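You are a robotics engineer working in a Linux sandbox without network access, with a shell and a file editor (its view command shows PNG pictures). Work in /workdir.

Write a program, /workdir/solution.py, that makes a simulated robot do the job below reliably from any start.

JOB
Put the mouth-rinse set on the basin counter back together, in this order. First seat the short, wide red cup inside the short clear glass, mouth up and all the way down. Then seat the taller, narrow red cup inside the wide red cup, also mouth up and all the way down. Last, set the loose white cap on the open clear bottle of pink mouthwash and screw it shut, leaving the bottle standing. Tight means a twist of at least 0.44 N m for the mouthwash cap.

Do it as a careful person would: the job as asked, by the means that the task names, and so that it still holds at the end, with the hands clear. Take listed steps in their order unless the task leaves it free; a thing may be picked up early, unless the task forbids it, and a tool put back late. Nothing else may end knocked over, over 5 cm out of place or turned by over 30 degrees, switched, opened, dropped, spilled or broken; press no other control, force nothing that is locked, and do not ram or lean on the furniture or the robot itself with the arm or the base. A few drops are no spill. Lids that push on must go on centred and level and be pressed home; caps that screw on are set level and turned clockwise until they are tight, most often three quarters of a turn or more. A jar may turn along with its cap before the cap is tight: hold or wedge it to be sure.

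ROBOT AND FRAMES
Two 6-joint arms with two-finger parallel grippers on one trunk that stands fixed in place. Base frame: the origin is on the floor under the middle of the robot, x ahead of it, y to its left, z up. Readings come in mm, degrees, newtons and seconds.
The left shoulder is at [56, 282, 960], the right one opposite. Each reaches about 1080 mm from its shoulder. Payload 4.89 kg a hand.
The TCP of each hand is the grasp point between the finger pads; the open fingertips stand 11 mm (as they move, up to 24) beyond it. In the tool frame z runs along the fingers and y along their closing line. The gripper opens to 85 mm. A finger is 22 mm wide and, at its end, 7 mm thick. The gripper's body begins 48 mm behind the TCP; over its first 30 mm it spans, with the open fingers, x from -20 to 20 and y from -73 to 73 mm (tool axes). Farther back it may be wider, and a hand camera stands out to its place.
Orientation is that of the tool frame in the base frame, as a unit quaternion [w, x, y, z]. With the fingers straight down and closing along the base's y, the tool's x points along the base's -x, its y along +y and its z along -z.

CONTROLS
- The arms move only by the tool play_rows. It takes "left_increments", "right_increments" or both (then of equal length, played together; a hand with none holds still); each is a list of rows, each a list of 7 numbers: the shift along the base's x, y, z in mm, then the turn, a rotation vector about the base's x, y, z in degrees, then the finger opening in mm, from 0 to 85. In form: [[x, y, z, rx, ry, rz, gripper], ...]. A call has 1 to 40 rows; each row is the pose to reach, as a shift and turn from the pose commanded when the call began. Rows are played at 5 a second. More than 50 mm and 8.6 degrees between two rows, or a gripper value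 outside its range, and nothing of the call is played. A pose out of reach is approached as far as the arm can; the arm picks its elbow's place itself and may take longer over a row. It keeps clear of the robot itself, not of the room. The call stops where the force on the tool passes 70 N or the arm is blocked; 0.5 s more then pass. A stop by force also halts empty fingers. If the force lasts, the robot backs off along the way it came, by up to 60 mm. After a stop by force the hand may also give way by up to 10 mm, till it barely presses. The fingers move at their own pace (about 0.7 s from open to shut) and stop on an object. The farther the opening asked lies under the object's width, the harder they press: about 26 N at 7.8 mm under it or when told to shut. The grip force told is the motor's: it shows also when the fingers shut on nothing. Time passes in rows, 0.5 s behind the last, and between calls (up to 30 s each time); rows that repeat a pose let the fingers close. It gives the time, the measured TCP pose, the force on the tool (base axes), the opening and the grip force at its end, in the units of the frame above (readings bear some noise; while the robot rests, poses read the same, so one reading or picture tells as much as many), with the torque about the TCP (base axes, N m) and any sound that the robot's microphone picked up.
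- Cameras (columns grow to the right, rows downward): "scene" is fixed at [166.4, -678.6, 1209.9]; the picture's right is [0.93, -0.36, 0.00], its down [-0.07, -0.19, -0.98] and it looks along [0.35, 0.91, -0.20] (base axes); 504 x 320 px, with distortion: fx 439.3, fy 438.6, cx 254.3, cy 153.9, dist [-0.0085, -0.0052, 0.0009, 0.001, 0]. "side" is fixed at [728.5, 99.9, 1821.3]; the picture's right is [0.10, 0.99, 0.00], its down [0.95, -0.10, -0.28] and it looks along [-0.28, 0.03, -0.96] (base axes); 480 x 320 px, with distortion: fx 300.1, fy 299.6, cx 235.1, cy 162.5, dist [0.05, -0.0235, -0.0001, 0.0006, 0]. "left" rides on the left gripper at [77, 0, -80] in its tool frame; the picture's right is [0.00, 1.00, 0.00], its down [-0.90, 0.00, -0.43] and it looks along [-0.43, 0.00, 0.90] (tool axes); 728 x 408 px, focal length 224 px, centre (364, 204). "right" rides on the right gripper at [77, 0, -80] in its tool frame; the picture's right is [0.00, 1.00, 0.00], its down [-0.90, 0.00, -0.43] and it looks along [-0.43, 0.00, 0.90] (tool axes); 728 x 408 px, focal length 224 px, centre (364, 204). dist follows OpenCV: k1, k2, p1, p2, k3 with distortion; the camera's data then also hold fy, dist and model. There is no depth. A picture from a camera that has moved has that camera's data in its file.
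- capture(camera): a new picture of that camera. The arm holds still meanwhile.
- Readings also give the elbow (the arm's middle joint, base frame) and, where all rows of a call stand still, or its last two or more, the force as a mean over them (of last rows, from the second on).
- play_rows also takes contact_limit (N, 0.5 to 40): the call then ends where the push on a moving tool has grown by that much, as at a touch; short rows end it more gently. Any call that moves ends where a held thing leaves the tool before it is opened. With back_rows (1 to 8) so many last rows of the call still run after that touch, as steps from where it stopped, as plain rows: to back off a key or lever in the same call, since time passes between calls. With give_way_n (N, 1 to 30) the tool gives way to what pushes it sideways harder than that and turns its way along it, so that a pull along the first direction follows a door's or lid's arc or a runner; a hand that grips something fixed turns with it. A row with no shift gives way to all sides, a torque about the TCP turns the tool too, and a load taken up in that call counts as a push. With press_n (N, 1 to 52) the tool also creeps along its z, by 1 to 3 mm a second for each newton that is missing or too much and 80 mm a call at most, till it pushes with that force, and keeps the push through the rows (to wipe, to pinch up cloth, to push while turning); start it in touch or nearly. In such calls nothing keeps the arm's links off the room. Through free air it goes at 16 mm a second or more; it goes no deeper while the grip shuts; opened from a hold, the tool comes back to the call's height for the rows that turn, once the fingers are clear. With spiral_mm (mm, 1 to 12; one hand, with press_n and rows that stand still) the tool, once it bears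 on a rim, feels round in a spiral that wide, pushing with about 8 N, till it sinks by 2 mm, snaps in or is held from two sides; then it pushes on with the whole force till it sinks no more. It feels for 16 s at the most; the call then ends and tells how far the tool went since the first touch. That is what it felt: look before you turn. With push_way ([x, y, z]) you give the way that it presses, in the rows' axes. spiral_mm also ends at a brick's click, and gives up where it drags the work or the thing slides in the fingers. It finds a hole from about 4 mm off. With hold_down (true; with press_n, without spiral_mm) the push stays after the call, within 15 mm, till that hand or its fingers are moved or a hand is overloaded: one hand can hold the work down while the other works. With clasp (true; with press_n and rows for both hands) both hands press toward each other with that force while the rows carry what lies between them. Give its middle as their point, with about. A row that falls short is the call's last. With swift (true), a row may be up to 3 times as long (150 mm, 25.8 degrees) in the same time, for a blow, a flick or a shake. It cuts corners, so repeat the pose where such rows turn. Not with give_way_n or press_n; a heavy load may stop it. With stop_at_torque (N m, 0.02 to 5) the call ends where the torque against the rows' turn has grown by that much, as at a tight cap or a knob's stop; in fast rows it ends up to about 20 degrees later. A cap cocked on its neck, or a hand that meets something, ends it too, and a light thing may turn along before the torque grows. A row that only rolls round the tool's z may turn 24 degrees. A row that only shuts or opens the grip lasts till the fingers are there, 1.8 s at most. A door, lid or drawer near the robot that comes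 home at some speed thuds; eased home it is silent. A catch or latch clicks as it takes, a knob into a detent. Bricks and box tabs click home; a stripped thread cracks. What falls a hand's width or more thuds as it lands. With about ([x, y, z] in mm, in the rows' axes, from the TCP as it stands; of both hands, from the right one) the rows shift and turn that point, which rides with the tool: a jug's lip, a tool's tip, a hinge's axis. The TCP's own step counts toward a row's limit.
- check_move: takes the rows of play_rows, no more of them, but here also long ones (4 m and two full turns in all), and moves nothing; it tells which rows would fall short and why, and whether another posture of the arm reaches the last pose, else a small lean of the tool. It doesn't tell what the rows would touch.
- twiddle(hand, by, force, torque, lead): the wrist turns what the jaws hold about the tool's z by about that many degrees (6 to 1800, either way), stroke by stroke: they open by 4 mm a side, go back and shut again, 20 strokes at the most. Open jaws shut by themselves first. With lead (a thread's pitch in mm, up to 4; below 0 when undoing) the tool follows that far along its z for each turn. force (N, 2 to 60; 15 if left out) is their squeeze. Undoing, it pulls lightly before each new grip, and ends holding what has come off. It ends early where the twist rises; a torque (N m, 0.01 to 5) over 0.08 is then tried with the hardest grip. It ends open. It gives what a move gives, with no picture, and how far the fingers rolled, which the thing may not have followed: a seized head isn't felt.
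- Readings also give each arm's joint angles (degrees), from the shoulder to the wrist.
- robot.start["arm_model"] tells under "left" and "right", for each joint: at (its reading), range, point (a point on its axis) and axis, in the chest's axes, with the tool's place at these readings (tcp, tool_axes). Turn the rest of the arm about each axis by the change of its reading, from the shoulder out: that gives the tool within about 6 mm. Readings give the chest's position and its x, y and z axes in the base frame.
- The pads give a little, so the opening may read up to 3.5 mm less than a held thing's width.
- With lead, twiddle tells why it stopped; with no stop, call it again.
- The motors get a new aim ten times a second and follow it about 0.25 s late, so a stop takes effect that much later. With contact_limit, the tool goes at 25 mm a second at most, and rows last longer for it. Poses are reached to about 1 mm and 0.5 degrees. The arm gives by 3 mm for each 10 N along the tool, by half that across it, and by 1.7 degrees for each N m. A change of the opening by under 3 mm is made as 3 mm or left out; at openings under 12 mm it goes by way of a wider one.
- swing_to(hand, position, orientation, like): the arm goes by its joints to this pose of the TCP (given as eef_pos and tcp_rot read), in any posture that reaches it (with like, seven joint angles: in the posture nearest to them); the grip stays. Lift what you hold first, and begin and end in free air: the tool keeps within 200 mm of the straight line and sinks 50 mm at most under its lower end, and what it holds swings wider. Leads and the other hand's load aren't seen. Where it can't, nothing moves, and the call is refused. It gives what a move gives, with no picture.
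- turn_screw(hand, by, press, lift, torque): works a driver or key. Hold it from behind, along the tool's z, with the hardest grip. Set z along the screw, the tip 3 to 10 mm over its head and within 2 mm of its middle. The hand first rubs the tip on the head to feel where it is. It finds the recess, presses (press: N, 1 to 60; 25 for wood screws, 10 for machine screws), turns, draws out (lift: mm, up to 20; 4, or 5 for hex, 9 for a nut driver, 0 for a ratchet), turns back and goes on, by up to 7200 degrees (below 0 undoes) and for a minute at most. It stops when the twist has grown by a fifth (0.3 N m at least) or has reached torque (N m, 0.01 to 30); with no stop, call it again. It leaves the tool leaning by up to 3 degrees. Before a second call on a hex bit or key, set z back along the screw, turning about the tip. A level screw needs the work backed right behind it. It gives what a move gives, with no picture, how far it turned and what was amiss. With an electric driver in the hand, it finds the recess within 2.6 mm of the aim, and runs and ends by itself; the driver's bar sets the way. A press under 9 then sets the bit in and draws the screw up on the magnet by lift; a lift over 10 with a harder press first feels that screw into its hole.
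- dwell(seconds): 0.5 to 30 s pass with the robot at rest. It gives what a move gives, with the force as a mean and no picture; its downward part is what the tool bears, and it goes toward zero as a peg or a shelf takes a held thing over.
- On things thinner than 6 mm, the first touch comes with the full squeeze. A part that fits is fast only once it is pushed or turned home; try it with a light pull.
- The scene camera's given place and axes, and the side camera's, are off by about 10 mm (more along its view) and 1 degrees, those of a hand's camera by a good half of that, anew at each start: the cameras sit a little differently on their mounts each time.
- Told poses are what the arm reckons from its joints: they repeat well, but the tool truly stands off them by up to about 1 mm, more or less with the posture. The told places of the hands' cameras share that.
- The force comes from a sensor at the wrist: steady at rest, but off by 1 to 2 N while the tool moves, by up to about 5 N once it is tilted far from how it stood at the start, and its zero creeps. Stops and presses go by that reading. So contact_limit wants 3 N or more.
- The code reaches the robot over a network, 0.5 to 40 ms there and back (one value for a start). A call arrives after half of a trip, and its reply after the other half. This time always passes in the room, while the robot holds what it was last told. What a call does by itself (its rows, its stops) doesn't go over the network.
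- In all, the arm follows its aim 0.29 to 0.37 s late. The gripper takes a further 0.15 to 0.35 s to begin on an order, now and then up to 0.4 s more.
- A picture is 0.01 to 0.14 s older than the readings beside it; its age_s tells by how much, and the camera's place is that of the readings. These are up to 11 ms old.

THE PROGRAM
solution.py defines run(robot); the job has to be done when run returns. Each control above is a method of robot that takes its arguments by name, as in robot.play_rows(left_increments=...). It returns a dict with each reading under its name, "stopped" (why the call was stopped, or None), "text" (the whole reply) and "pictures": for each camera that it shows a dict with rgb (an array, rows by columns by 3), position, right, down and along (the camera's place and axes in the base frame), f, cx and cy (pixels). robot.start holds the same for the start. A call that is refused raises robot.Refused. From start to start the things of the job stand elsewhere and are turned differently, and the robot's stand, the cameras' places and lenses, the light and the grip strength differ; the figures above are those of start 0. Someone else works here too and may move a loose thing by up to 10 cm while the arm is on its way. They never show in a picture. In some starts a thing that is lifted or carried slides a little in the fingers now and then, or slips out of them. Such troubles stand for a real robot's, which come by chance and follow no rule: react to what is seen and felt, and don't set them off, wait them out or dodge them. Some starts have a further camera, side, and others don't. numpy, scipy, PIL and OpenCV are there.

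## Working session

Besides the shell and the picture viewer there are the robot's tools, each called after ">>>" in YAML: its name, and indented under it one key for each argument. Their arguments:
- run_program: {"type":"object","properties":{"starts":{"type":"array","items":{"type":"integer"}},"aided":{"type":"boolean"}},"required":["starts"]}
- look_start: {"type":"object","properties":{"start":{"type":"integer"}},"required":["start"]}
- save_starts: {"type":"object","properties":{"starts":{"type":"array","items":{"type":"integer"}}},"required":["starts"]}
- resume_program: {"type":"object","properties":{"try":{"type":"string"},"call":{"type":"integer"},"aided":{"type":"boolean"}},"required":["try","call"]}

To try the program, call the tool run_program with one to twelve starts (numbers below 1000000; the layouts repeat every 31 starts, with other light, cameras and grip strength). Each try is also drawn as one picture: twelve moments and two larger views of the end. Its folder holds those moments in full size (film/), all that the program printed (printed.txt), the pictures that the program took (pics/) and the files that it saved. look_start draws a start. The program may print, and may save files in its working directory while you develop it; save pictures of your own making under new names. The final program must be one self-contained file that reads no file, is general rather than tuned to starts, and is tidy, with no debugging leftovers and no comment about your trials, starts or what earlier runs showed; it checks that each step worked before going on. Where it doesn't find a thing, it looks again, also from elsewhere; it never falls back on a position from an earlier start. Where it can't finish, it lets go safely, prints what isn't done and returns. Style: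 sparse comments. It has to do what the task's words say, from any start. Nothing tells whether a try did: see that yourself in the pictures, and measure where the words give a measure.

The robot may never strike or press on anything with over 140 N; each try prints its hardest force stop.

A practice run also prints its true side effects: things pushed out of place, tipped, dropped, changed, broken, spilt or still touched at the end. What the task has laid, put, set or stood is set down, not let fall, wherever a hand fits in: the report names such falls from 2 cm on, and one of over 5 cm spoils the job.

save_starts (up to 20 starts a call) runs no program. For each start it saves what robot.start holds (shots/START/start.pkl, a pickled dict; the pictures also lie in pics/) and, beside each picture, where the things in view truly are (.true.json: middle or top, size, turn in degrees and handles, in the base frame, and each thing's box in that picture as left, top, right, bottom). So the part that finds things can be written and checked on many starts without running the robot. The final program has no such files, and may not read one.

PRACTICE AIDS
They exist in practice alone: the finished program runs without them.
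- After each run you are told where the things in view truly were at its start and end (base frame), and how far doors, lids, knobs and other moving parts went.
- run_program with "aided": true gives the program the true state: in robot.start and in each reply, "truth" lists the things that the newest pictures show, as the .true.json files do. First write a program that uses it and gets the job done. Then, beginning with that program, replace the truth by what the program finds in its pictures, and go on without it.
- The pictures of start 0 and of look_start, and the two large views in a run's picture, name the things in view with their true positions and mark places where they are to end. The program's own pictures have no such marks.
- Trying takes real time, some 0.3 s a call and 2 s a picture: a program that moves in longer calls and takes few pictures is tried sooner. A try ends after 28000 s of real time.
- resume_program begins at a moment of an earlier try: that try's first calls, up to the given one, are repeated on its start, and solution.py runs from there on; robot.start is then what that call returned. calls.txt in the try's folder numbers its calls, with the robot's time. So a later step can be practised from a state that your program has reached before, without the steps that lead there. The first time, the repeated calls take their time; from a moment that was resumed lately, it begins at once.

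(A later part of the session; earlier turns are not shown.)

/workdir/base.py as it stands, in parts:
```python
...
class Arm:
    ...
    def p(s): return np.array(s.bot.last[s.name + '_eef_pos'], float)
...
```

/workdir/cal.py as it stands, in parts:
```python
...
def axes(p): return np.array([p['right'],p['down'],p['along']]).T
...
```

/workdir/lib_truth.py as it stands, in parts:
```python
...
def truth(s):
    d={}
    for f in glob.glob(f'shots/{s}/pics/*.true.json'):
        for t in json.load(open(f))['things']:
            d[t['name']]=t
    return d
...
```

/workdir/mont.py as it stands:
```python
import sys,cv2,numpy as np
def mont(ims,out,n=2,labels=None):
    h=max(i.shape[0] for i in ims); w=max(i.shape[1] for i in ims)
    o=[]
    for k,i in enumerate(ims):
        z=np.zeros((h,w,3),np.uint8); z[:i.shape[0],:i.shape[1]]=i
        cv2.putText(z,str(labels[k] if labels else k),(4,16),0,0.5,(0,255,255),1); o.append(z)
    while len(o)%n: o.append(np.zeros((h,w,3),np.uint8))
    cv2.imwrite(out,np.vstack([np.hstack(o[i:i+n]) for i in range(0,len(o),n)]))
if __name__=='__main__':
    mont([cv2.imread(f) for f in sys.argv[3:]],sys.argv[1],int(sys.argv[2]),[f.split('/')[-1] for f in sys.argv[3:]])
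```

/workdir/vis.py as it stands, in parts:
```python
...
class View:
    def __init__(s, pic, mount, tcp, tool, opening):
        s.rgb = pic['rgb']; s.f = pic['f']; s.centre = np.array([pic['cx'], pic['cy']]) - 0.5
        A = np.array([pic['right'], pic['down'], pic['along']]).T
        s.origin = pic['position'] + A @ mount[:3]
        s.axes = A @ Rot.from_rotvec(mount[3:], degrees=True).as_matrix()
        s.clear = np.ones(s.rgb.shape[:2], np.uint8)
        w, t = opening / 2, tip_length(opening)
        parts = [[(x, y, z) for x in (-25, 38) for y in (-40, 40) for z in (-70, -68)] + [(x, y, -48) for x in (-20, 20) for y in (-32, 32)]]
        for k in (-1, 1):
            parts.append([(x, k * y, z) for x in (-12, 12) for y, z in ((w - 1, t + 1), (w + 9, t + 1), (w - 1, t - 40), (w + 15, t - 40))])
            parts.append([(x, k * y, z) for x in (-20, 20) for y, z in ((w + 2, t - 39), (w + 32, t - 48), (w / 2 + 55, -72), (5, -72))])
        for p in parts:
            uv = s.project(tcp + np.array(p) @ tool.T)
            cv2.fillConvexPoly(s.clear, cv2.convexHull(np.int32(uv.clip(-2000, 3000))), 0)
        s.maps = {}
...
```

View /workdir/v/a.png

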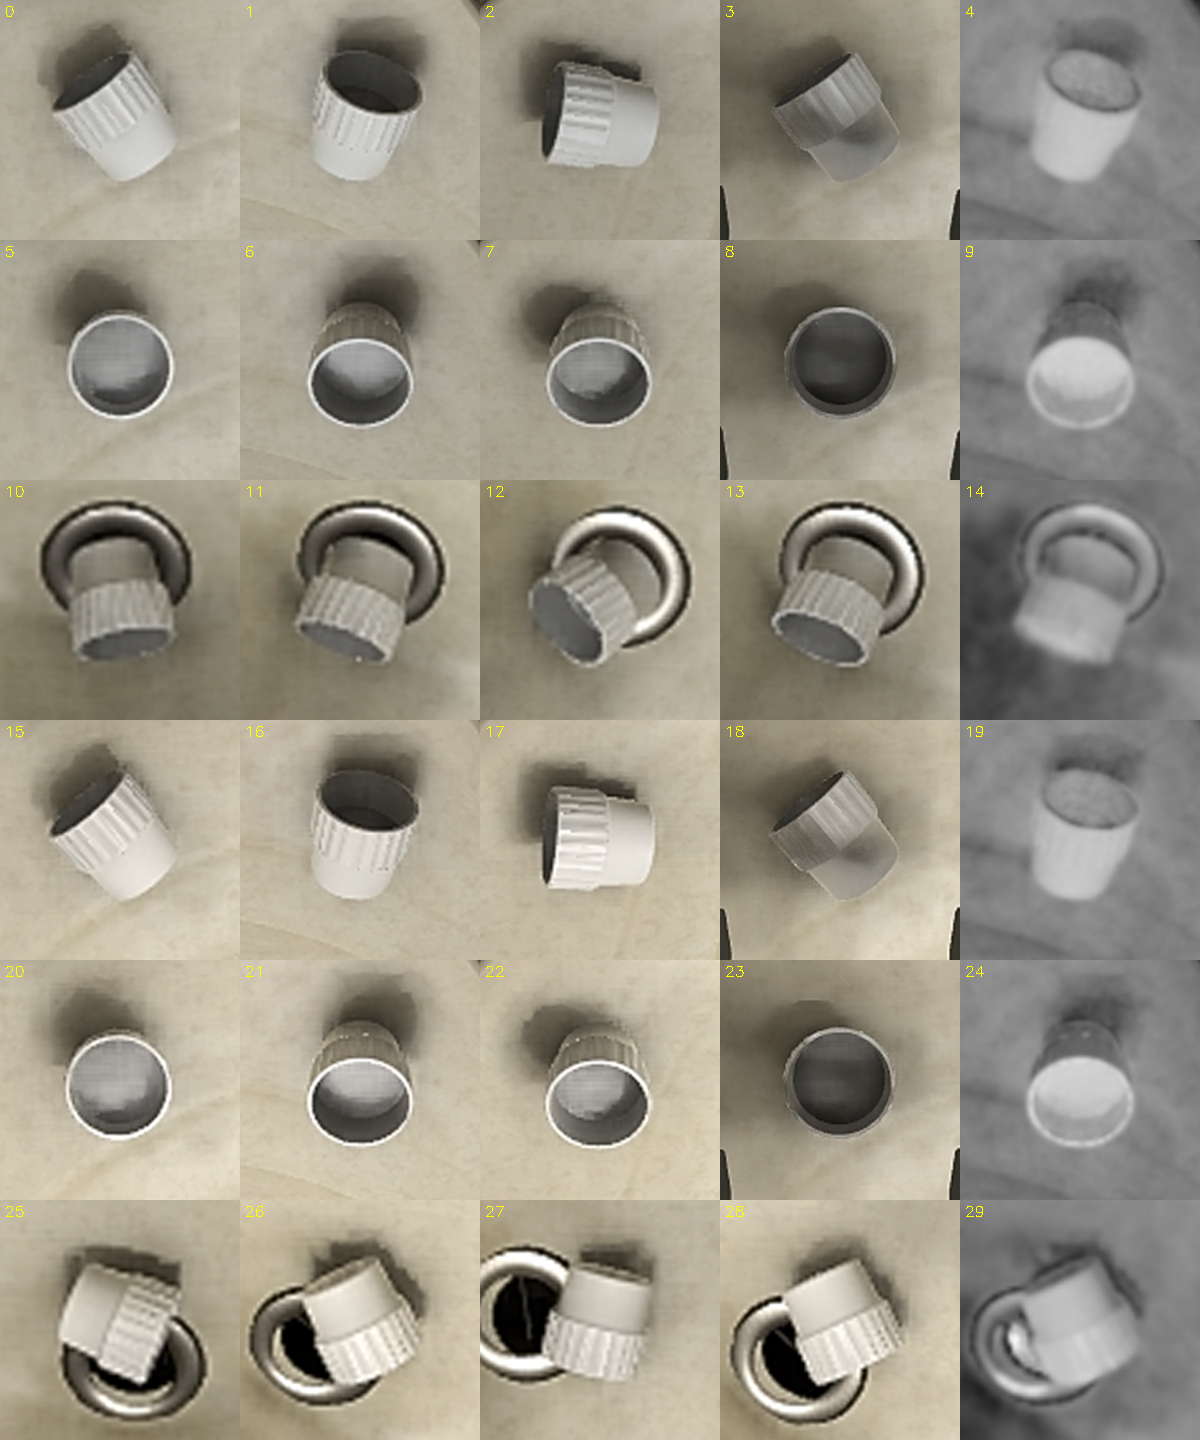

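View /workdir/v/b.png

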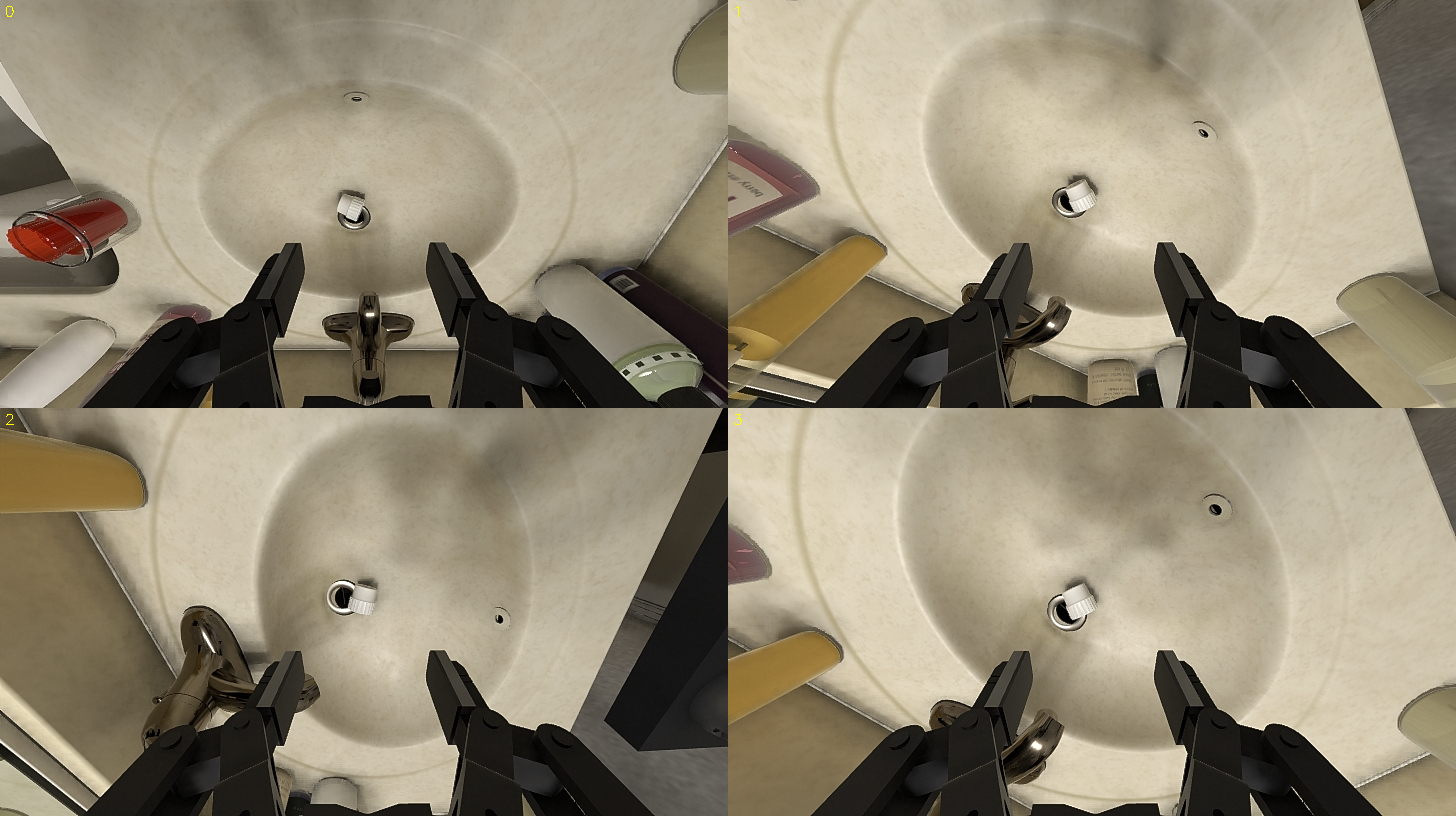

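```bash
cd /workdir && cat > see.py <<'EOF'
import itertools

import cv2
import numpy as np
from scipy.ndimage import maximum_filter
from scipy.optimize import least_squares
from scipy.spatial.transform import Rotation

UP = np.array([0.0, 0.0, 1.0])
RNG = np.random.default_rng(0)


def unit(v):
    return v / (np.linalg.norm(v, axis=-1, keepdims=True) + 1e-9)


def spin(vector):
    return Rotation.from_rotvec(vector, degrees=True).as_matrix()


def turn_onto(a, b):
    return Rotation.align_vectors([b], [a])[0].as_matrix()


def angle(a, b):
    return float(np.degrees(np.arccos(np.clip(unit(a) @ unit(b), -1, 1))))


def grid(*ranges):
    return np.stack(np.meshgrid(*ranges, indexing='ij'), -1).astype(float)


def tip_length(opening):
    return np.sqrt(57.1 ** 2 - (opening / 2 - 4.9) ** 2) - 32


class View:
    """A hand camera's picture with its colour channels and the mask of the gripper."""

    def __init__(self, picture, tcp, tool, opening, mount):
        self.rgb, self.f = picture['rgb'], picture['f']
        self.middle = np.array([picture['cx'], picture['cy']]) - 0.5
        self.told_origin = np.array(picture['position'], float)
        self.told_axes = np.array([picture['right'], picture['down'], picture['along']], float).T
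        self.correct(mount)
        self.cache = {}
        self.clear = np.ones(self.rgb.shape[:2], np.float32)
        half, tip = opening / 2, tip_length(opening)
        parts = [([-20, 24], [(-38, -50), (38, -50), (-45, -72), (45, -72)])]
        for s in (-1, 1):
            finger = [(half - 1, tip + 1), (half + 9, tip + 1), (half - 1, tip - 40), (half + 15, tip - 40)]
            links = [(half + 2, tip - 40), (half + 30, tip - 50), (half / 2 + 50, -72), (5, -72)]
            parts += [([-12, 12], [(s * y, z) for y, z in finger]), ([-19, 19], [(s * y, z) for y, z in links])]
        for xs, corners in parts:
            uv = self.project(tcp + np.array([(x, y, z) for x in xs for y, z in corners]) @ tool.T)
            cv2.fillConvexPoly(self.clear, cv2.convexHull(np.int32(uv.clip(-2000, 3000))), 0)

    def correct(self, mount):
        self.origin = self.told_origin + self.told_axes @ mount[:3]
        self.axes = self.told_axes @ spin(mount[3:])

    def project(self, points):
        q = (points - self.origin) @ self.axes
        return q[..., :2] / np.maximum(q[..., 2:], 1) * self.f + self.middle

    def scale(self, point):
        return self.f / max((point - self.origin) @ self.axes[:, 2], 30)

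    def channel(self, name, blur):
        if (name, blur) not in self.cache:
            r, g, b = cv2.split(np.log(cv2.GaussianBlur(np.float32(self.rgb), (0, 0), 0.6) + 12))
            if name == 'light':
                image = (r + g + b) / 3
            else:
                image = {'red': r - g + np.minimum(2 * (b - g) + 0.3, 0) * (r - g < 0.6), 'pink': (r + b) / 2 - g, 'white': b - r}[name]
                image -= np.median(image[g > np.median(g)])
                image = image.clip(*{'red': (0.1, 1.0), 'pink': (-0.1, 0.2), 'white': (-0.15, 0.25)}[name])
            self.cache[name, blur] = cv2.GaussianBlur(image, (0, 0), blur)
        return self.cache[name, blur]

    @staticmethod
    def sample(image, uv):
        return cv2.remap(image, np.float32(uv), None, cv2.INTER_LINEAR)

    def step(self, name, uv, outward, gap):
        image = self.channel(name, gap / 2)
        return self.sample(image, uv - outward * gap) - self.sample(image, uv + outward * gap)


class Pose:
    def __init__(self, centre, rot=np.eye(3), score=0.0):
        self.centre, self.rot, self.score = np.array(centre, float), rot, score

    @property
    def axis(self):
        return self.rot[:, 2]

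    @property
    def tilt(self):
        return angle(self.axis, UP)


class Shape:
    """A solid of revolution, given by (height, radius) pairs; depth flattens it along its own x."""
    AROUND = np.array([(np.cos(a), np.sin(a), 0) for a in np.arange(32) * np.pi / 16])
    colour, contrast, creases = None, 1.0, False

    def __init__(self, name, profile, depth=1.0):
        self.name = name
        self.z, self.r = np.array(profile, float).T
        self.height, self.radius = self.z[-1], self.r.max()
        self.z -= self.height / 2
        self.stretch = np.array([depth, 1, 1])

    def contour(self, eye):
        """Points of the edges seen from eye, their outward directions, and which lie on the outline."""
        eye = eye / self.stretch
        bearing, away = np.arctan2(eye[1], eye[0]), np.hypot(eye[0], eye[1]) + 1e-6
        slopes = np.diff(self.r) / np.diff(self.z)
        faces = [-UP] + [unit(self.AROUND - slope * UP) for slope in slopes] + [UP]
        points, normals, outline = [], [], []
        for i, (z, r) in enumerate(zip(self.z, self.r)):
            ring = r * self.AROUND + z * UP
            below, above = (((eye - ring) * face).sum(1) > 0 for face in faces[i:i + 2])
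            keep = (below ^ above) | (below & above & self.creases)
            across = unit(np.cross(np.cross(UP, self.AROUND), eye - ring))
            side = np.where(below ^ above, (across * (faces[i] + faces[i + 1])).sum(1), (across * self.AROUND).sum(1))
            points += [ring[keep]]
            normals += [(across * np.sign(side)[:, None])[keep]]
            outline += [(below ^ above)[keep]]
        for i, slope in enumerate(slopes):
            cosine = (self.r[i] + slope * (eye[2] - self.z[i])) / away
            count = int((self.z[i + 1] - self.z[i]) * away / np.linalg.norm(eye) / 4)
            if abs(cosine) < 1 and count:
                rise = (np.arange(count)[:, None] + 0.5) / count * (self.z[i + 1] - self.z[i])
                for a in bearing + np.arccos(cosine) * np.array([-1, 1]):
                    out = np.array([np.cos(a), np.sin(a), 0])
                    points += [(self.r[i] + slope * rise) * out + (self.z[i] + rise) * UP]
                    normals += [np.tile(unit(out - slope * UP), (count, 1))]
                    outline += [np.ones(count, bool)]
        points, normals, outline = (np.concatenate(a) for a in (points, normals, outline))
        ray = (points + normals)[:, None] + unit(eye - points)[:, None] * np.arange(-60, 61, 4)[:, None]
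        covered = (np.hypot(ray[..., 0], ray[..., 1]) < np.interp(ray[..., 2], self.z, self.r, 0, 0)).any(1)
        outline &= ~covered
        keep = outline | self.creases
        return points[keep] * self.stretch, normals[keep] / self.stretch, outline[keep]

    def evidence(self, view, uv, outward, outline, gap, scale):
        return np.tanh(view.step(self.colour, uv, outward, gap) / self.contrast)

    def rate(self, views, pose, shifts, turns, gap):
        """How well the pictures show this shape at each of many poses near one pose, from 0 to 1."""
        total, seen, possible = 0, 0, 0
        for view in views:
            points, normals, outline = self.contour((view.origin - pose.centre) @ pose.rot)
            points = points @ pose.rot.T
            outward = unit(view.project(pose.centre + points + normals @ pose.rot.T * 0.1) - view.project(pose.centre + points))
            uv = view.project((pose.centre + shifts)[:, None] + points @ turns.swapaxes(-1, -2))
            clear = view.sample(view.clear, uv)
            total += (self.evidence(view, uv, outward, outline, gap, view.scale(pose.centre)) * clear).sum(1)
            seen += clear.sum(1)
            possible = max(possible, len(points))
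        return total / np.maximum(seen, 0.5 * possible)

    def refine(self, views, pose, shift, turn=(0, 0, 0), gaps=(3, 3, 2, 2, 1, 1, 1, 1)):
        """Random search about a pose; shift and turn give the spread along and about the base axes."""
        spread = np.diag(np.r_[shift, turn].astype(float))
        for gap in gaps:
            steps = RNG.standard_normal((160, 6)) @ spread
            steps[0] = 0
            best = steps[np.argsort(-self.rate(views, pose, steps[:, :3], spin(steps[:, 3:]), gap))[:12]]
            mean = best.mean(0)
            pose = Pose(pose.centre + mean[:3], spin(mean[3:]) @ pose.rot)
            spread = 0.45 * spread + 0.55 * np.diag(best.std(0)) + 0.2 * np.diag(abs(mean))
        pose.score = float(self.rate(views, pose, np.zeros((1, 3)), np.eye(3), 1.5)[0])
        return pose

    def blobs(self, views, places):
        """How much each place of a grid looks like a patch of this shape's colour in all pictures."""
        total, seen = 0, 0
        for view in views:
            uv = view.project(places).reshape(len(places), -1, 2)
            size = round(0.6 * self.radius * view.scale(places.mean((0, 1, 2))))
            patch = view.channel(self.colour, size / 2 + 1) - view.channel(self.colour, 2 * size + 2)
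            clear = view.sample(view.clear, uv)
            total += np.tanh(view.sample(patch, uv) / self.contrast) * clear
            seen += clear
        return (total / np.maximum(seen, 0.6 * len(views))).reshape(places.shape[:3])

    def guesses(self, views, places, count):
        votes = self.blobs(views, places)
        peaks = np.argwhere((votes == maximum_filter(votes, (9, 9, 5))) & (votes > 0.05))
        return [places[tuple(p)] for p in sorted(peaks, key=lambda p: -votes[tuple(p)])[:count]]


class Cup(Shape):
    colour, contrast = 'red', 0.25


class Bottle(Shape):
    colour, contrast = 'pink', 0.06


class Cap(Shape):
    colour, contrast, creases = 'white', 0.06, True

    def evidence(self, view, uv, outward, outline, gap, scale):
        white = view.step('white', uv, outward, gap) / self.contrast
        light = abs(view.step('light', uv, outward, gap)) / 0.25
        return np.where(outline, 0.5 * np.tanh(white) + 0.5 * np.tanh(light), np.tanh(light))


class Glass(Shape):
    def contour(self, eye):
        return self.r[-1] * self.AROUND + self.z[-1] * UP, self.AROUND, np.ones(len(self.AROUND), bool)

    def evidence(self, view, uv, outward, outline, gap, scale):
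        image = view.channel('light', round(max(gap / 2, 0.8 * scale), 1))
        reach = outward * (gap + 1 + 2 * scale)
        beside = np.minimum(view.sample(image, uv - reach), view.sample(image, uv + reach))
        return np.tanh(np.maximum(beside - view.sample(image, uv), 0) / 0.12)

    def blobs(self, views, places):
        pose = Pose(places.mean((0, 1, 2)))
        return np.array([self.rate(views, pose, row.reshape(-1, 3) - pose.centre, np.eye(3), 2) for row in places]).reshape(places.shape[:3])


WIDE = Cup('wide cup', [(0, 21), (50, 26.7)])
TALL = Cup('tall cup', [(0, 14.5), (68, 21.7)])
GLASS = Glass('glass', [(0, 31), (67, 33.3)])
CAP = Cap('cap', [(0, 20.7), (19, 20.7), (21, 18.6), (40, 17.3)])
BOTTLE = Bottle('bottle', [(0, 36), (10, 38), (120, 39), (150, 34), (170, 24), (182, 16), (197, 16)], 45 / 78)
EOF
cat > off.py <<'EOF'
import pickle, numpy as np, cv2, time
from see import *
from mont import mont
np.set_printoptions(precision=1,suppress=True,linewidth=170)
NAMES={'wide rinse cup':WIDE,'tall rinse cup':TALL,'short glass':GLASS,'mouthwash cap':CAP,'mouthwash bottle':BOTTLE}
R9=[f'009_start{s}' for s in (0,2,3,6,10,14,17,19)]; R13=['013_start1','013_start3','013_start35']
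def load(run,key='all',mount=None):
    L=pickle.load(open(f'runs/{run}/log.pkl','rb'))
    if mount is None: mount=pickle.load(open('cal.pkl','rb'))[run][key]
    V=[];T={}
    for e in L:
        r=e[3]; w,x,y,z=r[e[1]+'_tcp_rot']; R=Rotation.from_quat([x,y,z,w]).as_matrix(); p=np.array(r[e[1]+'_eef_pos'])
        v=View(e[2],p,R,r[e[1]+'_opening'],mount); v.tag=e[0]; v.tcp=p; v.tool=R
        T.update({t['name']:t for t in e[4] or []}); v.truth=dict(T); V.append(v)
    return V
def crop(v,shape,pose,half=None,size=240,draw=True):
    half=half or max(shape.height*0.75,shape.radius*2)
    c=v.project(pose.centre); k=size/(2*half*v.scale(pose.centre))
    M=np.array([[k,0,size/2-k*c[0]],[0,k,size/2-k*c[1]]])
    im=cv2.warpAffine(np.ascontiguousarray(v.rgb[...,::-1]),M,(size,size),flags=cv2.INTER_CUBIC)
    if draw:
        P,N,O=shape.contour((v.origin-pose.centre)@pose.rot)
        for u,o in zip(v.project(pose.centre+P@pose.rot.T)@M[:,:2].T+M[:,2],O):
            cv2.circle(im,(int(round(u[0])),int(round(u[1]))),1,(0,255,0) if o else (0,200,255),-1)
    return im
EOF
cat > t6.py <<'EOF'
from off import *
places=lambda z: grid(np.arange(250,921,5),np.arange(-300,451,5),[z])
for run in R9+R13:
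    V=load(run,'cal8')[:8]; T=V[-1].truth
    for n,S in NAMES.items():
        t=time.time(); z=824+S.height/2
        G=S.guesses(V,places(z+(30 if S is BOTTLE else 0)),4); t1=time.time()-t
        F=sorted([S.refine(V,Pose([g[0],g[1],z]),(5,5,3)) for g in G],key=lambda p:-p.score)
        print(run[4:],S.name.ljust(8),F[0].centre-T[n]['centre'],np.round([f.score*100 for f in F]),'%.1f %.1f'%(t1,time.time()-t))
EOF
python3 t6.py
```

```text
start0 wide cup [-0.4 -1.  -0.4] [78. 46.  8.  6.] 0.3 0.8
start0 tall cup [-1.1 -1.2  1.2] [88. 57.  5.  2.] 0.3 0.5
start0 glass    [ 0.6 -0.2 -0.7] [70. 35. 29. 28.] 0.5 0.8
start0 cap      [-0.7  0.   0.9] [49. 47. 39. 35.] 0.3 1.2
start0 bottle   [1.2 0.6 5.7] [65. 23. 23. 17.] 0.4 1.4
start2 wide cup [-1.1 -0.5 -1.8] [76. 43. 11.  6.] 0.2 0.7
start2 tall cup [-0.2 -0.5 -1.2] [82. 64. 12.  5.] 0.2 0.5
start2 glass    [-0.7 -0.1 -2.8] [64. 25. 24. 24.] 0.5 0.7
start2 cap      [-0.9  0.6 -0.4] [53. 47. 46. 33.] 0.2 1.0
start2 bottle   [-2.1 -0.5  6.2] [68. 20. 19.  4.] 0.4 1.2
start3 wide cup [-1.6 -1.4 -1.2] [80. 38.  5.  2.] 0.3 0.7
start3 tall cup [-1.1 -1.9 -0.1] [87. 61.  5.  3.] 0.2 0.4
start3 glass    [-1.3 -1.3 -2.3] [77. 30. 29. 25.] 0.5 0.7
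start3 cap      [-1.1 -0.7 -1. ] [49. 47. 34. 29.] 0.2 1.0
start3 bottle   [ 0.2 -1.1  1.8] [56. 19. 18. 16.] 0.3 1.2
start6 wide cup [ 0.3 -0.  -2.5] [82. 48.  8.  5.] 0.2 0.7
start6 tall cup [ 2.2  0.  -1. ] [88. 55.  5.  1.] 0.2 0.4
start6 glass    [ 0.4 -0.  -2.3] [65. 32. 31. 27.] 0.5 0.7
start6 cap      [ 0.6  0.4 -1.2] [49. 46. 34. 32.] 0.2 1.0
start6 bottle   [ 1.6 -0.   1.2] [63. 18.  8.  8.] 0.4 1.2
start10 wide cup [ 0.1  0.  -0.1] [78. 37.  5.] 0.2 0.6
start10 tall cup [ 0.2 -0.3 -0.3] [82. 58.  6.] 0.2 0.4
start10 glass    [ 0.4  0.6 -3.1] [52. 26. 26. 25.] 0.5 0.6
start10 cap      [ 0.5 -0.1 -0.1] [51. 49. 36. 32.] 0.2 1.0
start10 bottle   [-0.2  0.   1.1] [57. 19. 14.  2.] 0.3 1.2
start14 wide cup [-0.7 -0.2 -2.5] [83. 49.  5.] 0.2 0.6
start14 tall cup [ 1.1 -0.7 -1.7] [86. 56.  4.] 0.2 0.4
start14 glass    [-0.2  0.2 -4.2] [53. 25. 24. 23.] 0.5 0.6
start14 cap      [-0.3  0.1 -1. ] [48. 43. 35. 32.] 0.2 1.0
start14 bottle   [ 0.4 -0.3 -0.4] [60. 25. 20. 12.] 0.4 1.1
start17 wide cup [-0.4 -0.7 -0.9] [77. 36.  5.] 0.2 0.6
start17 tall cup [-0.1 -0.9 -1.6] [83. 60.  6.  2.] 0.2 0.4
start17 glass    [ 0.3 -0.9 -3.5] [70. 28. 27. 27.] 0.5 0.7
start17 cap      [ 0.3 -0.8 -1.2] [50. 44. 37. 32.] 0.2 1.0
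start17 bottle   [-0.  -0.6  0.4] [56. 20. 14.  5.] 0.3 1.1
start19 wide cup [-1.3 -0.4 -3.4] [75. 50.  4.] 0.2 0.6
start19 tall cup [ 0.2  0.1 -0.9] [77. 62.  3.] 0.2 0.4
start19 glass    [-1.4  0.2 -3.6] [70. 27. 25. 20.] 0.5 0.7
start19 cap      [-1.3  0.1 -2.4] [47. 42. 40. 32.] 0.2 1.0
start19 bottle   [-74.   44.8   2.3] [27. 20. 11.  6.] 0.3 1.1
start1 wide cup [ 0.2 -0.4 -1. ] [82. 37. 10.  6.] 0.2 0.7
start1 tall cup [-0.6 -0.6 -0.9] [86. 55.  9.  4.] 0.2 0.5
start1 glass    [-2.  -0.3 -2.3] [79. 25. 24. 23.] 0.5 0.7
start1 cap      [ 0.4 -0.3 -1.3] [52. 39. 36. 29.] 0.2 1.0
start1 bottle   [-1.6 -0.8  2.8] [62. 51. 22. 18.] 0.4 1.2
start3 wide cup [-1.6 -1.5 -1.5] [80. 34.  5.  3.] 0.2 0.7
start3 tall cup [-1.2 -1.9 -0.5] [86. 60.  5.  1.] 0.2 0.5
start3 glass    [-1.2 -1.  -2.8] [76. 33. 32. 25.] 0.5 0.7
start3 cap      [-1.1 -0.7 -2. ] [48. 37. 33. 28.] 0.2 1.1
start3 bottle   [ 0.2 -1.2  1.5] [57. 20. 17.  3.] 0.4 1.2
start35 wide cup [-1.2 -1.5 -1. ] [82. 44.  5.  4.] 0.2 0.7
start35 tall cup [-1.8 -1.5  0.1] [89. 52.  5.  4.] 0.2 0.5
start35 glass    [-0.4  0.2 -3.6] [60. 33. 27. 24.] 0.5 0.7
start35 cap      [-1.1 -0.6 -1.4] [51. 44. 35. 33.] 0.2 1.0
start35 bottle   [ 0.2 -1.   1.3] [64. 20. 19. 11.] 0.4 1.2
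```

```bash
cd /workdir && cat > t7.py <<'EOF'
from off import *
import sys
D={r:load(r) for r in R9[:7]}
def sets(n):
    out=[]
    for r,V in D.items():
        c=np.array(V[-1].truth[n]['centre'],float); c[2]=824
        W=[v for v in V if n in v.truth and np.linalg.norm(np.array(v.truth[n]['centre'][:2])-c[:2])<2]
        if 'bottle' in n: W=[v for v in W if v.tag in('bottle','cal')]
        else: W=sorted(W,key=lambda v:np.linalg.norm(v.origin-c))[:9]
        out.append([W,c])
    return out
def fit(n,make,x,steps):
    S=sets(n); x=np.array(x,float)
    def total(x):
        s=make(x); return np.mean([s.rate(W,Pose(c+UP*s.height/2),np.zeros((1,3)),np.eye(3),1)[0] for W,c in S])
    for it in range(4):
        s=make(x)
        if it:
            for e in S: e[1]=s.refine(e[0],Pose(e[1]+UP*s.height/2),(1,1,0),gaps=(1,1,1)).centre-UP*s.height/2
        best=total(x)
        for i,h in enumerate(steps):
            for sg in (1,-1):
                while True:
                    y=x.copy(); y[i]+=sg*h*(1 if it<2 else .5); t=total(y)
                    if t<=best: break
                    x,best=y,t
        print(n,x,round(best,3),flush=True)
fit('wide rinse cup',lambda x:Cup('w',[(0,x[0]),(x[1],x[2])]),[21,50,26.7],[.4,1,.4])
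fit('tall rinse cup',lambda x:Cup('w',[(0,x[0]),(x[1],x[2])]),[14.5,68,21.7],[.4,1,.4])
fit('short glass',lambda x:Glass('w',[(0,31),(x[0],x[1])]),[66,33.3],[1,.4])
fit('mouthwash cap',lambda x:Cap('w',[(0,x[0]),(x[1],x[2]),(x[1]+2,x[3]),(x[4],x[5])]),[20.7,19,20.7,18.6,40,17.3],[.4,1,.4,.4,.6,.4])
fit('mouthwash bottle',lambda x:Bottle('w',[(0,x[0]),(15,x[1]),(x[2],x[3]),(x[4],x[5]),(x[6],x[7]),(x[8],x[9]),(x[10],x[11])],x[12]/78),[34,37,120,39,150,34,170,24,182,16,196,16,45],[1,1,4,.6,3,.6,2,.6,1,.6,1,.6,1])
EOF
time python3 t7.py
```

```text
wide rinse cup [21.4 49.  26.3] 0.634
wide rinse cup [21.8 49.  26.3] 0.722
wide rinse cup [21.8 49.  26.3] 0.724
wide rinse cup [21.8 49.  26.3] 0.724
tall rinse cup [13.3 66.  21.3] 0.713
tall rinse cup [13.3 67.  21.3] 0.768
tall rinse cup [13.5 67.  21.3] 0.772
tall rinse cup [13.5 67.  21.3] 0.773
short glass [64.  34.1] 0.653
short glass [64.  34.1] 0.722
short glass [64.  34.1] 0.722
short glass [64.  34.1] 0.723
mouthwash cap [20.7 18.  20.7 20.2 38.8 16.9] 0.436
mouthwash cap [20.7 16.  20.7 20.6 39.4 16.9] 0.476
mouthwash cap [20.5 17.  20.5 20.8 39.1 16.9] 0.486
mouthwash cap [20.3 17.5 20.5 21.  39.1 16.9] 0.488
mouthwash bottle [ 34.   37.  120.   37.8 150.   33.4 172.   23.4 183.   16.  197.   16.6  45. ] 0.418
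mouthwash bottle [ 34.   37.  128.   37.8 150.   33.4 172.   23.4 183.   16.  197.   16.6  45. ] 0.43
mouthwash bottle [ 33.5  37.5 128.   37.8 150.   33.1 172.   23.7 183.5  16.  196.5  16.9  45. ] 0.431
mouthwash bottle [ 33.5  37.5 128.   37.8 150.   33.1 172.   23.7 183.5  16.  196.5  16.9  45. ] 0.431
real	0m28.968s
user	0m26.098s
sys	0m2.739s
```

```bash
cd /workdir && python3 - <<'EOF'
s=open('see.py').read()
i=s.index("WIDE = Cup(")
s=s[:i]+'''WIDE = Cup('wide cup', [(0, 21.7), (49.5, 26.4)])
TALL = Cup('tall cup', [(0, 13.6), (67.5, 21.4)])
GLASS = Glass('glass', [(0, 32), (64.5, 34)])
CAP = Cap('cap', [(0, 20.6), (19, 20.6), (20, 18.8), (39.5, 17)])
BOTTLE = Bottle('bottle', [(0, 33.5), (15, 37.5), (128, 38), (150, 33), (172, 23.7), (183.5, 16), (196.5, 16.7)], 45 / 78)
'''
open('see.py','w').write(s)
EOF
cat > t8.py <<'EOF'
from off import *
places=lambda z: grid(np.arange(250,921,5),np.arange(-300,451,5),[z])
ims=[];lab=[]
for run in R9[:3]:
    V=load(run,'cal8')[:8]; T=V[-1].truth; S=CAP
    z=824+S.height/2
    G=S.guesses(V,places(z),4); B=S.blobs(V,places(z))
    print(np.round(sorted(B[(B==maximum_filter(B,(9,9,1)))])[::-1][:6],2)*100,G)
    for g in G[:3]:
        f=S.refine(V,Pose([g[0],g[1],z]),(5,5,3))
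        for i in (0,2,4,7)[:2]: ims.append(crop(V[i],S,f,60)); lab.append('%.2f'%f.score)
mont(ims,'v/a.png',6,lab)
EOF
python3 t8.py
```

```text
[82. 66. 58. 56. 54. 54.] [array([395. , 160. , 843.8]), array([405. , -30. , 843.8]), array([845. , 265. , 843.8]), array([745. , 250. , 843.8])]
[85. 67. 56. 54. 53. 52.] [array([450. ,  55. , 843.8]), array([795. , 150. , 843.8]), array([890. , 180. , 843.8]), array([ 855. , -115. ,  843.8])]
[84. 67. 67. 67. 64. 57.] [array([395. , 160. , 843.8]), array([745. , 325. , 843.8]), array([745. , 245. , 843.8]), array([385. , -30. , 843.8])]
```

View /workdir/v/a.png

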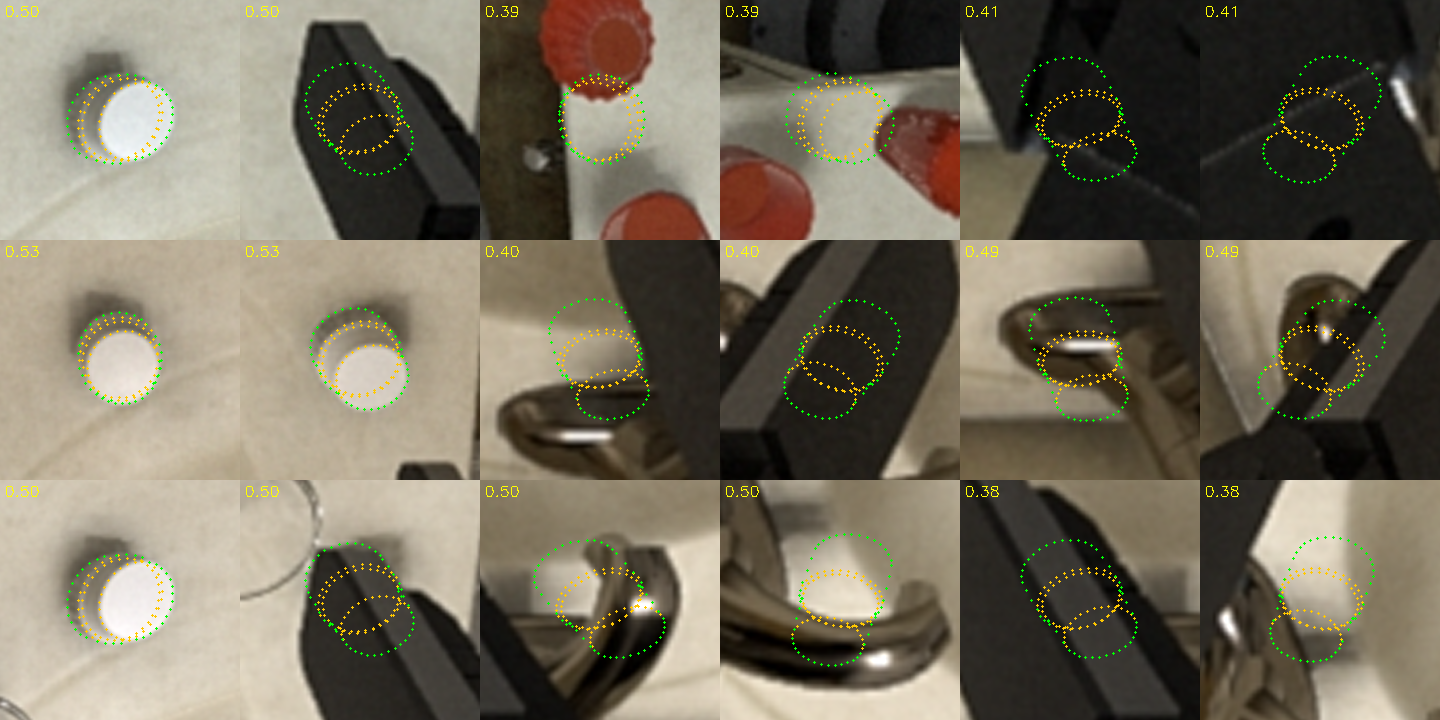

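```bash
cd /workdir && python3 - <<'EOF'
s=open('see.py').read()
old=s[s.index("            r, g, b = cv2.split"):s.index("            self.cache[name, blur] =")]
new='''            logs = np.log(cv2.GaussianBlur(np.float32(self.rgb), (0, 0), 0.6) + 12)
            r, g, b = cv2.split(logs - np.median(logs[logs[..., 1] > np.median(logs[..., 1])], 0))
            image = {'light': (r + g + b) / 3,
                     'red': (r - g + np.minimum(2 * (b - g) + 0.3, 0) * (r - g < 0.6)).clip(0.1, 1),
                     'pink': ((r + b) / 2 - g).clip(-0.1, 0.2),
                     'white': (b - r + 0.04).clip(0, 0.2) * (2.5 * (g + 1.3)).clip(0, 1)}[name]
'''
s=s.replace(old,new)
old=s[s.index("        white = view.step('white'"):s.index("class Glass")]
new='''        white = np.tanh(view.step('white', uv, outward, gap) / self.contrast)
        light = np.tanh(abs(view.step('light', uv, outward, gap)) / 0.25)
        inside = view.sample(view.channel('white', 1.5), 0.7 * uv + 0.3 * uv.mean(1, keepdims=True))
        return np.where(outline, (white + light) / 2, light) * (0.2 + inside / 0.1).clip(0, 1)


'''
s=s.replace(old,new)
s=s.replace("keep = (below ^ above) | (below & above & self.creases)","keep = (below ^ above) | (below & above & self.creases & convex[i])")
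s=s.replace("        points, normals, outline = [], [], []\n","        convex = np.r_[True, np.diff(slopes) < 0, True]\n        points, normals, outline = [], [], []\n")
s=s.replace('''    def blobs(self, views, places):
        """How''','''    def orient(self, views, near):
        """The pose of a thing near a place, whichever way up it lies."""
        shifts = grid(*[np.arange(-12, 13, 4)] * 3).reshape(-1, 3)
        starts = []
        for axis in AXES:
            pose = Pose(near, turn_onto(UP, axis))
            scores = self.rate(views, pose, shifts, np.eye(3), 3)
            starts.append(Pose(near + shifts[scores.argmax()], pose.rot, scores.max()))
        starts.sort(key=lambda pose: -pose.score)
        return max((self.refine(views, pose, (3, 3, 3), (10, 10, 10)) for pose in starts[:8]), key=lambda pose: pose.score)

    def blobs(self, views, places):
        """How''')
s=s.replace("class View:",'''AXES = [spin(UP * heading) @ spin([0, tilt, 0]) @ UP for tilt, count in
        ((0, 1), (35, 8), (68, 12), (99, 14), (135, 10), (180, 1)) for heading in np.arange(count) * 360 / count]


class View:''')
open('see.py','w').write(s)
EOF
cat > t9.py <<'EOF'
from off import *
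places=lambda z: grid(np.arange(250,921,5),np.arange(-300,451,5),z)
S=CAP
for run in R9:
    V=load(run,'cal8')[:8]; T=V[-1].truth; z=844
    F=sorted([S.refine(V,Pose([g[0],g[1],z]),(5,5,3)) for g in S.guesses(V,places([z]),4)],key=lambda p:-p.score)
    print(run[4:],F[0].centre-T['mouthwash cap']['centre'],np.round([f.score*100 for f in F]))
ims=[];lab=[]
for run in R13:
    V=load(run,'cal8')
    for tag in ('lying','inverted','basin'):
        W=[v for v in V if v.tag==tag][-4:]; T=W[-1].truth['mouthwash cap']
        if tag!='basin': W=W[:3]
        t=time.time()
        G=S.guesses(W,places(np.arange(704,860,10)),3); t1=time.time()-t
        F=[S.orient(W,g) for g in G]; f=max(F,key=lambda p:p.score)
        print(run,tag,f.centre-T['centre'],'tilt %.0f/%.0f'%(f.tilt,T['tilt']),np.round([f.score*100 for f in F]),[(g-T['centre']).round().tolist() for g in G],'%.1f %.1f'%(t1,time.time()-t))
        for v in W[:2]: ims.append(crop(v,S,f))
mont(ims,'v/a.png',6)
EOF
python3 t9.py
```

```text
start0 [-0.6  0.1  1.2] [51. 24. 22. 10.]
start2 [-0.8  0.3  0.1] [55. 25. 19. 18.]
start3 [-1.  -0.6 -1. ] [50. 29. 20. 15.]
start6 [ 0.7  0.5 -1.2] [52. 27. 23. 22.]
start10 [ 0.5  0.  -0.3] [53. 22. 22. 18.]
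start14 [-0.2  0.2 -1.2] [50. 28. 25. 13.]
start17 [ 0.2 -0.7 -1. ] [52. 24. 20. 19.]
start19 [-1.4  0.1 -1.1] [50. 28. 20. 18.]
013_start1 lying [ 254.5 -323.6  -76.6] tilt 122/99 [54. 56. 50.] [[2.0, 3.0, 10.0], [237.0, -332.0, -70.0], [262.0, -347.0, -90.0]] 0.2 3.5
013_start1 inverted [-0.6 -0.  17.9] tilt 2/180 [59. 51. 33.] [[-5.0, -3.0, 10.0], [260.0, -343.0, -90.0], [140.0, -258.0, 10.0]] 0.2 3.1
013_start1 basin [-0.3 -0.2 -1.9] tilt 136/140 [61. 25. 23.] [[5.0, 0.0, 8.0], [-325.0, 145.0, 128.0], [90.0, -50.0, 108.0]] 0.2 3.9
013_start3 lying [ 293.8 -380.2 -103.2] tilt 123/99 [54. 55. 30.] [[7.0, 5.0, 10.0], [277.0, -365.0, -100.0], [-128.0, -255.0, -50.0]] 0.1 2.8
013_start3 inverted [ 320.5 -385.4 -125.2] tilt 127/180 [60. 64. 33.] [[-3.0, -3.0, 10.0], [302.0, -383.0, -120.0], [167.0, -283.0, -10.0]] 0.1 2.9
013_start3 basin [ 4.1  8.1 -3.5] tilt 151/143 [61. 15. 25.] [[0.0, 7.0, 8.0], [-65.0, 12.0, 118.0], [100.0, -48.0, 108.0]] 0.2 3.8
013_start35 lying [-0.7 -1.2 -0.6] tilt 98/99 [56. 52. 48.] [[9.0, 5.0, 10.0], [264.0, -355.0, -90.0], [229.0, -400.0, -140.0]] 0.1 2.9
013_start35 inverted [-0.8 -0.8 18.4] tilt 1/180 [61. 55. 51.] [[-5.0, -5.0, 10.0], [275.0, -360.0, -100.0], [230.0, -395.0, -140.0]] 0.1 2.8
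013_start35 basin [1.3 0.1 0.4] tilt 106/102 [73. 23. 45.] [[5.0, 2.0, 2.0], [135.0, -38.0, 102.0], [-285.0, 152.0, 132.0]] 0.2 4.1
```

```bash
cd /workdir && python3 - <<'EOF'
s=open('see.py').read()
s=s.replace("def __init__(self, name, profile, depth=1.0):","def __init__(self, name, profile, depth=1.0, lowest=0):")
s=s.replace("        self.stretch = np.array([depth, 1, 1])\n","        self.stretch, self.lowest = np.array([depth, 1, 1]), self.z[0] + lowest\n")
s=s.replace("        keep = outline | self.creases\n","        keep = (outline | self.creases) & (points[:, 2] >= self.lowest)\n")
s=s.replace("        return np.where(outline, (white + light) / 2, light) * (0.2 + inside / 0.1).clip(0, 1)\n",
'''        around = 1.6 * uv - 0.6 * uv.mean(1, keepdims=True)
        counter = (view.sample(view.channel('white', 1.5), around) < 0.08) & (view.sample(view.channel('light', 1.5), around) > -0.8)
        return np.where(outline, (white + light) / 2, light) * (0.2 + inside / 0.1).clip(0, 1) * (0.4 + 0.6 * counter.mean(1, keepdims=True))
''')
s+="NECK = Bottle('neck', list(zip(BOTTLE.z + BOTTLE.height / 2, BOTTLE.r)), 45 / 78, lowest=150)\n"
open('see.py','w').write(s)
EOF
python3 t9.py; cat > t10.py <<'EOF'
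from off import *
places=lambda z: grid(np.arange(250,921,5),np.arange(-300,451,5),z)
for run in R9:
    V=load(run,'cal8'); T=V[11].truth['mouthwash bottle']['centre']; S=BOTTLE
    F=sorted([S.refine(V[:8],Pose([g[0],g[1],922]),(5,5,1),(0,0,10)) for g in S.guesses(V[:8],places([860,900,940]),6)],key=lambda p:-p.score)
    f=F[0]; print(run,f.centre-T,np.round([f.score*100 for f in F]))
    for name,S,W in [('all4',BOTTLE,V[8:12]),('neck4',NECK,V[8:12]),('neck2',NECK,V[10:12])]:
        g=S.refine(W,f,(3,3,2),(0,0,8 if S is BOTTLE else 0)); print('    ',name,g.centre-T,'%.2f yaw %.1f'%(g.score,np.degrees(np.arctan2(g.rot[1,0],g.rot[0,0]))),end='')
        if S is BOTTLE: f=g
    print()
EOF
python3 t10.py
```

```text
start0 [-0.7  0.1  1.5] [48. 18. 13. 10.]
start2 [-0.9  0.3  0.1] [51. 20. 17. 16.]
start3 [-1.  -0.6 -0.8] [47. 20. 17. 15.]
start6 [ 0.6  0.4 -1.1] [48. 19. 19. 19.]
start10 [ 0.5  0.  -0.2] [50. 19. 15. 11.]
start14 [-0.1  0.1 -1.1] [45. 21. 20.  8.]
start17 [ 0.3 -0.7 -0.9] [48. 20. 17. 15.]
start19 [-1.3  0.1 -1.2] [48. 20. 17. 12.]
013_start1 lying [-0.3 -0.4 -1.3] tilt 97/99 [48. 35. 40.] [[2.0, 3.0, 10.0], [237.0, -332.0, -70.0], [262.0, -347.0, -90.0]] 0.2 4.0
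013_start1 inverted [-0.6 -0.  18. ] tilt 2/180 [56. 39. 25.] [[-5.0, -3.0, 10.0], [260.0, -343.0, -90.0], [140.0, -258.0, 10.0]] 0.2 4.3
013_start1 basin [ 0.  -0.3 -2.2] tilt 136/140 [59. 22. 19.] [[5.0, 0.0, 8.0], [-325.0, 145.0, 128.0], [90.0, -50.0, 108.0]] 0.3 6.3
013_start3 lying [ 0.4 -1.  -1.6] tilt 96/99 [48. 43. 20.] [[7.0, 5.0, 10.0], [277.0, -365.0, -100.0], [-128.0, -255.0, -50.0]] 0.2 4.5
013_start3 inverted [ 0.1 -1.2 17.4] tilt 2/180 [57. 45. 28.] [[-3.0, -3.0, 10.0], [302.0, -383.0, -120.0], [167.0, -283.0, -10.0]] 0.2 4.5
013_start3 basin [ 4.7  8.1 -4.2] tilt 151/143 [60. 16. 20.] [[0.0, 7.0, 8.0], [-65.0, 12.0, 118.0], [100.0, -48.0, 108.0]] 0.3 6.2
013_start35 lying [-0.7 -1.1 -0.6] tilt 97/99 [51. 40. 38.] [[9.0, 5.0, 10.0], [264.0, -355.0, -90.0], [229.0, -400.0, -140.0]] 0.2 4.3
013_start35 inverted [-0.7 -0.8 18.3] tilt 2/180 [57. 42. 39.] [[-5.0, -5.0, 10.0], [275.0, -360.0, -100.0], [230.0, -395.0, -140.0]] 0.2 4.2
013_start35 basin [1.6 0.1 1. ] tilt 107/102 [64. 19. 22.] [[5.0, 2.0, 2.0], [135.0, -38.0, 102.0], [-285.0, 152.0, 132.0]] 0.3 5.9
009_start0 [0.9 0.8 5.1] [65. 65. 30. 24. 20.  5.]
     all4 [ 0.2 -0.2  2.5] 0.42 yaw -0.6     neck4 [ 0.6 -0.1  2.1] 0.59 yaw -0.6     neck2 [ 0.6 -0.1  2.4] 0.68 yaw -0.6
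009_start2 [-2.  -0.3  3.5] [69. 69. 30. 28. 14.  7.]
     all4 [-1.   0.   0.9] 0.41 yaw -2.1     neck4 [-0.5  0.2  0.7] 0.52 yaw -2.1     neck2 [-0.4  0.3  0.8] 0.56 yaw -2.1
009_start3 [-0.2 -1.1  1.1] [58. 57. 25. 24. 17.  6.]
     all4 [-0.3 -0.8  0.5] 0.40 yaw -2.1     neck4 [ 0.2 -0.7  0.3] 0.56 yaw -2.1     neck2 [ 0.2 -0.8  0.6] 0.56 yaw -2.1
009_start6 [ 0.9 -0.   1.1] [64. 64. 35. 28. 20.  5.]
     all4 [ 0.3 -0.   0.8] 0.45 yaw -0.7     neck4 [ 0.5 -0.   0.7] 0.60 yaw -0.7     neck2 [0.6 0.  0.5] 0.69 yaw -0.7
009_start10 [-0.7  0.2  0.6] [59. 25. 24. 17.  6.  4.]
     all4 [ 0.5 -0.1 -0. ] 0.43 yaw -2.7     neck4 [ 0.2 -0.4  0.4] 0.58 yaw -2.7     neck2 [ 0.  -0.8  0.9] 0.53 yaw -2.7
009_start14 [ 0.1 -0.1 -0.6] [61. 31. 27. 23. 17.  7.]
     all4 [ 0.1  0.2 -0.8] 0.44 yaw 0.9     neck4 [ 0.5  0.1 -1.1] 0.60 yaw 0.9     neck2 [ 0.5  0.1 -1. ] 0.71 yaw 0.9
009_start17 [-0.7 -0.4 -0. ] [58. 25. 25. 18.  5.  4.]
     all4 [-0.1 -0.6 -0.2] 0.42 yaw -1.8     neck4 [ 0.3 -0.5 -0.3] 0.54 yaw -1.8     neck2 [ 0.2 -0.5 -0.4] 0.47 yaw -1.8
009_start19 [-0.   0.8 -0.7] [60. 60. 34. 28. 20.  5.]
     all4 [-1.1  0.9 -0.6] 0.39 yaw -2.0     neck4 [-0.9  0.9 -0.8] 0.50 yaw -2.0     neck2 [-0.9  1.  -0.5] 0.55 yaw -2.0
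```

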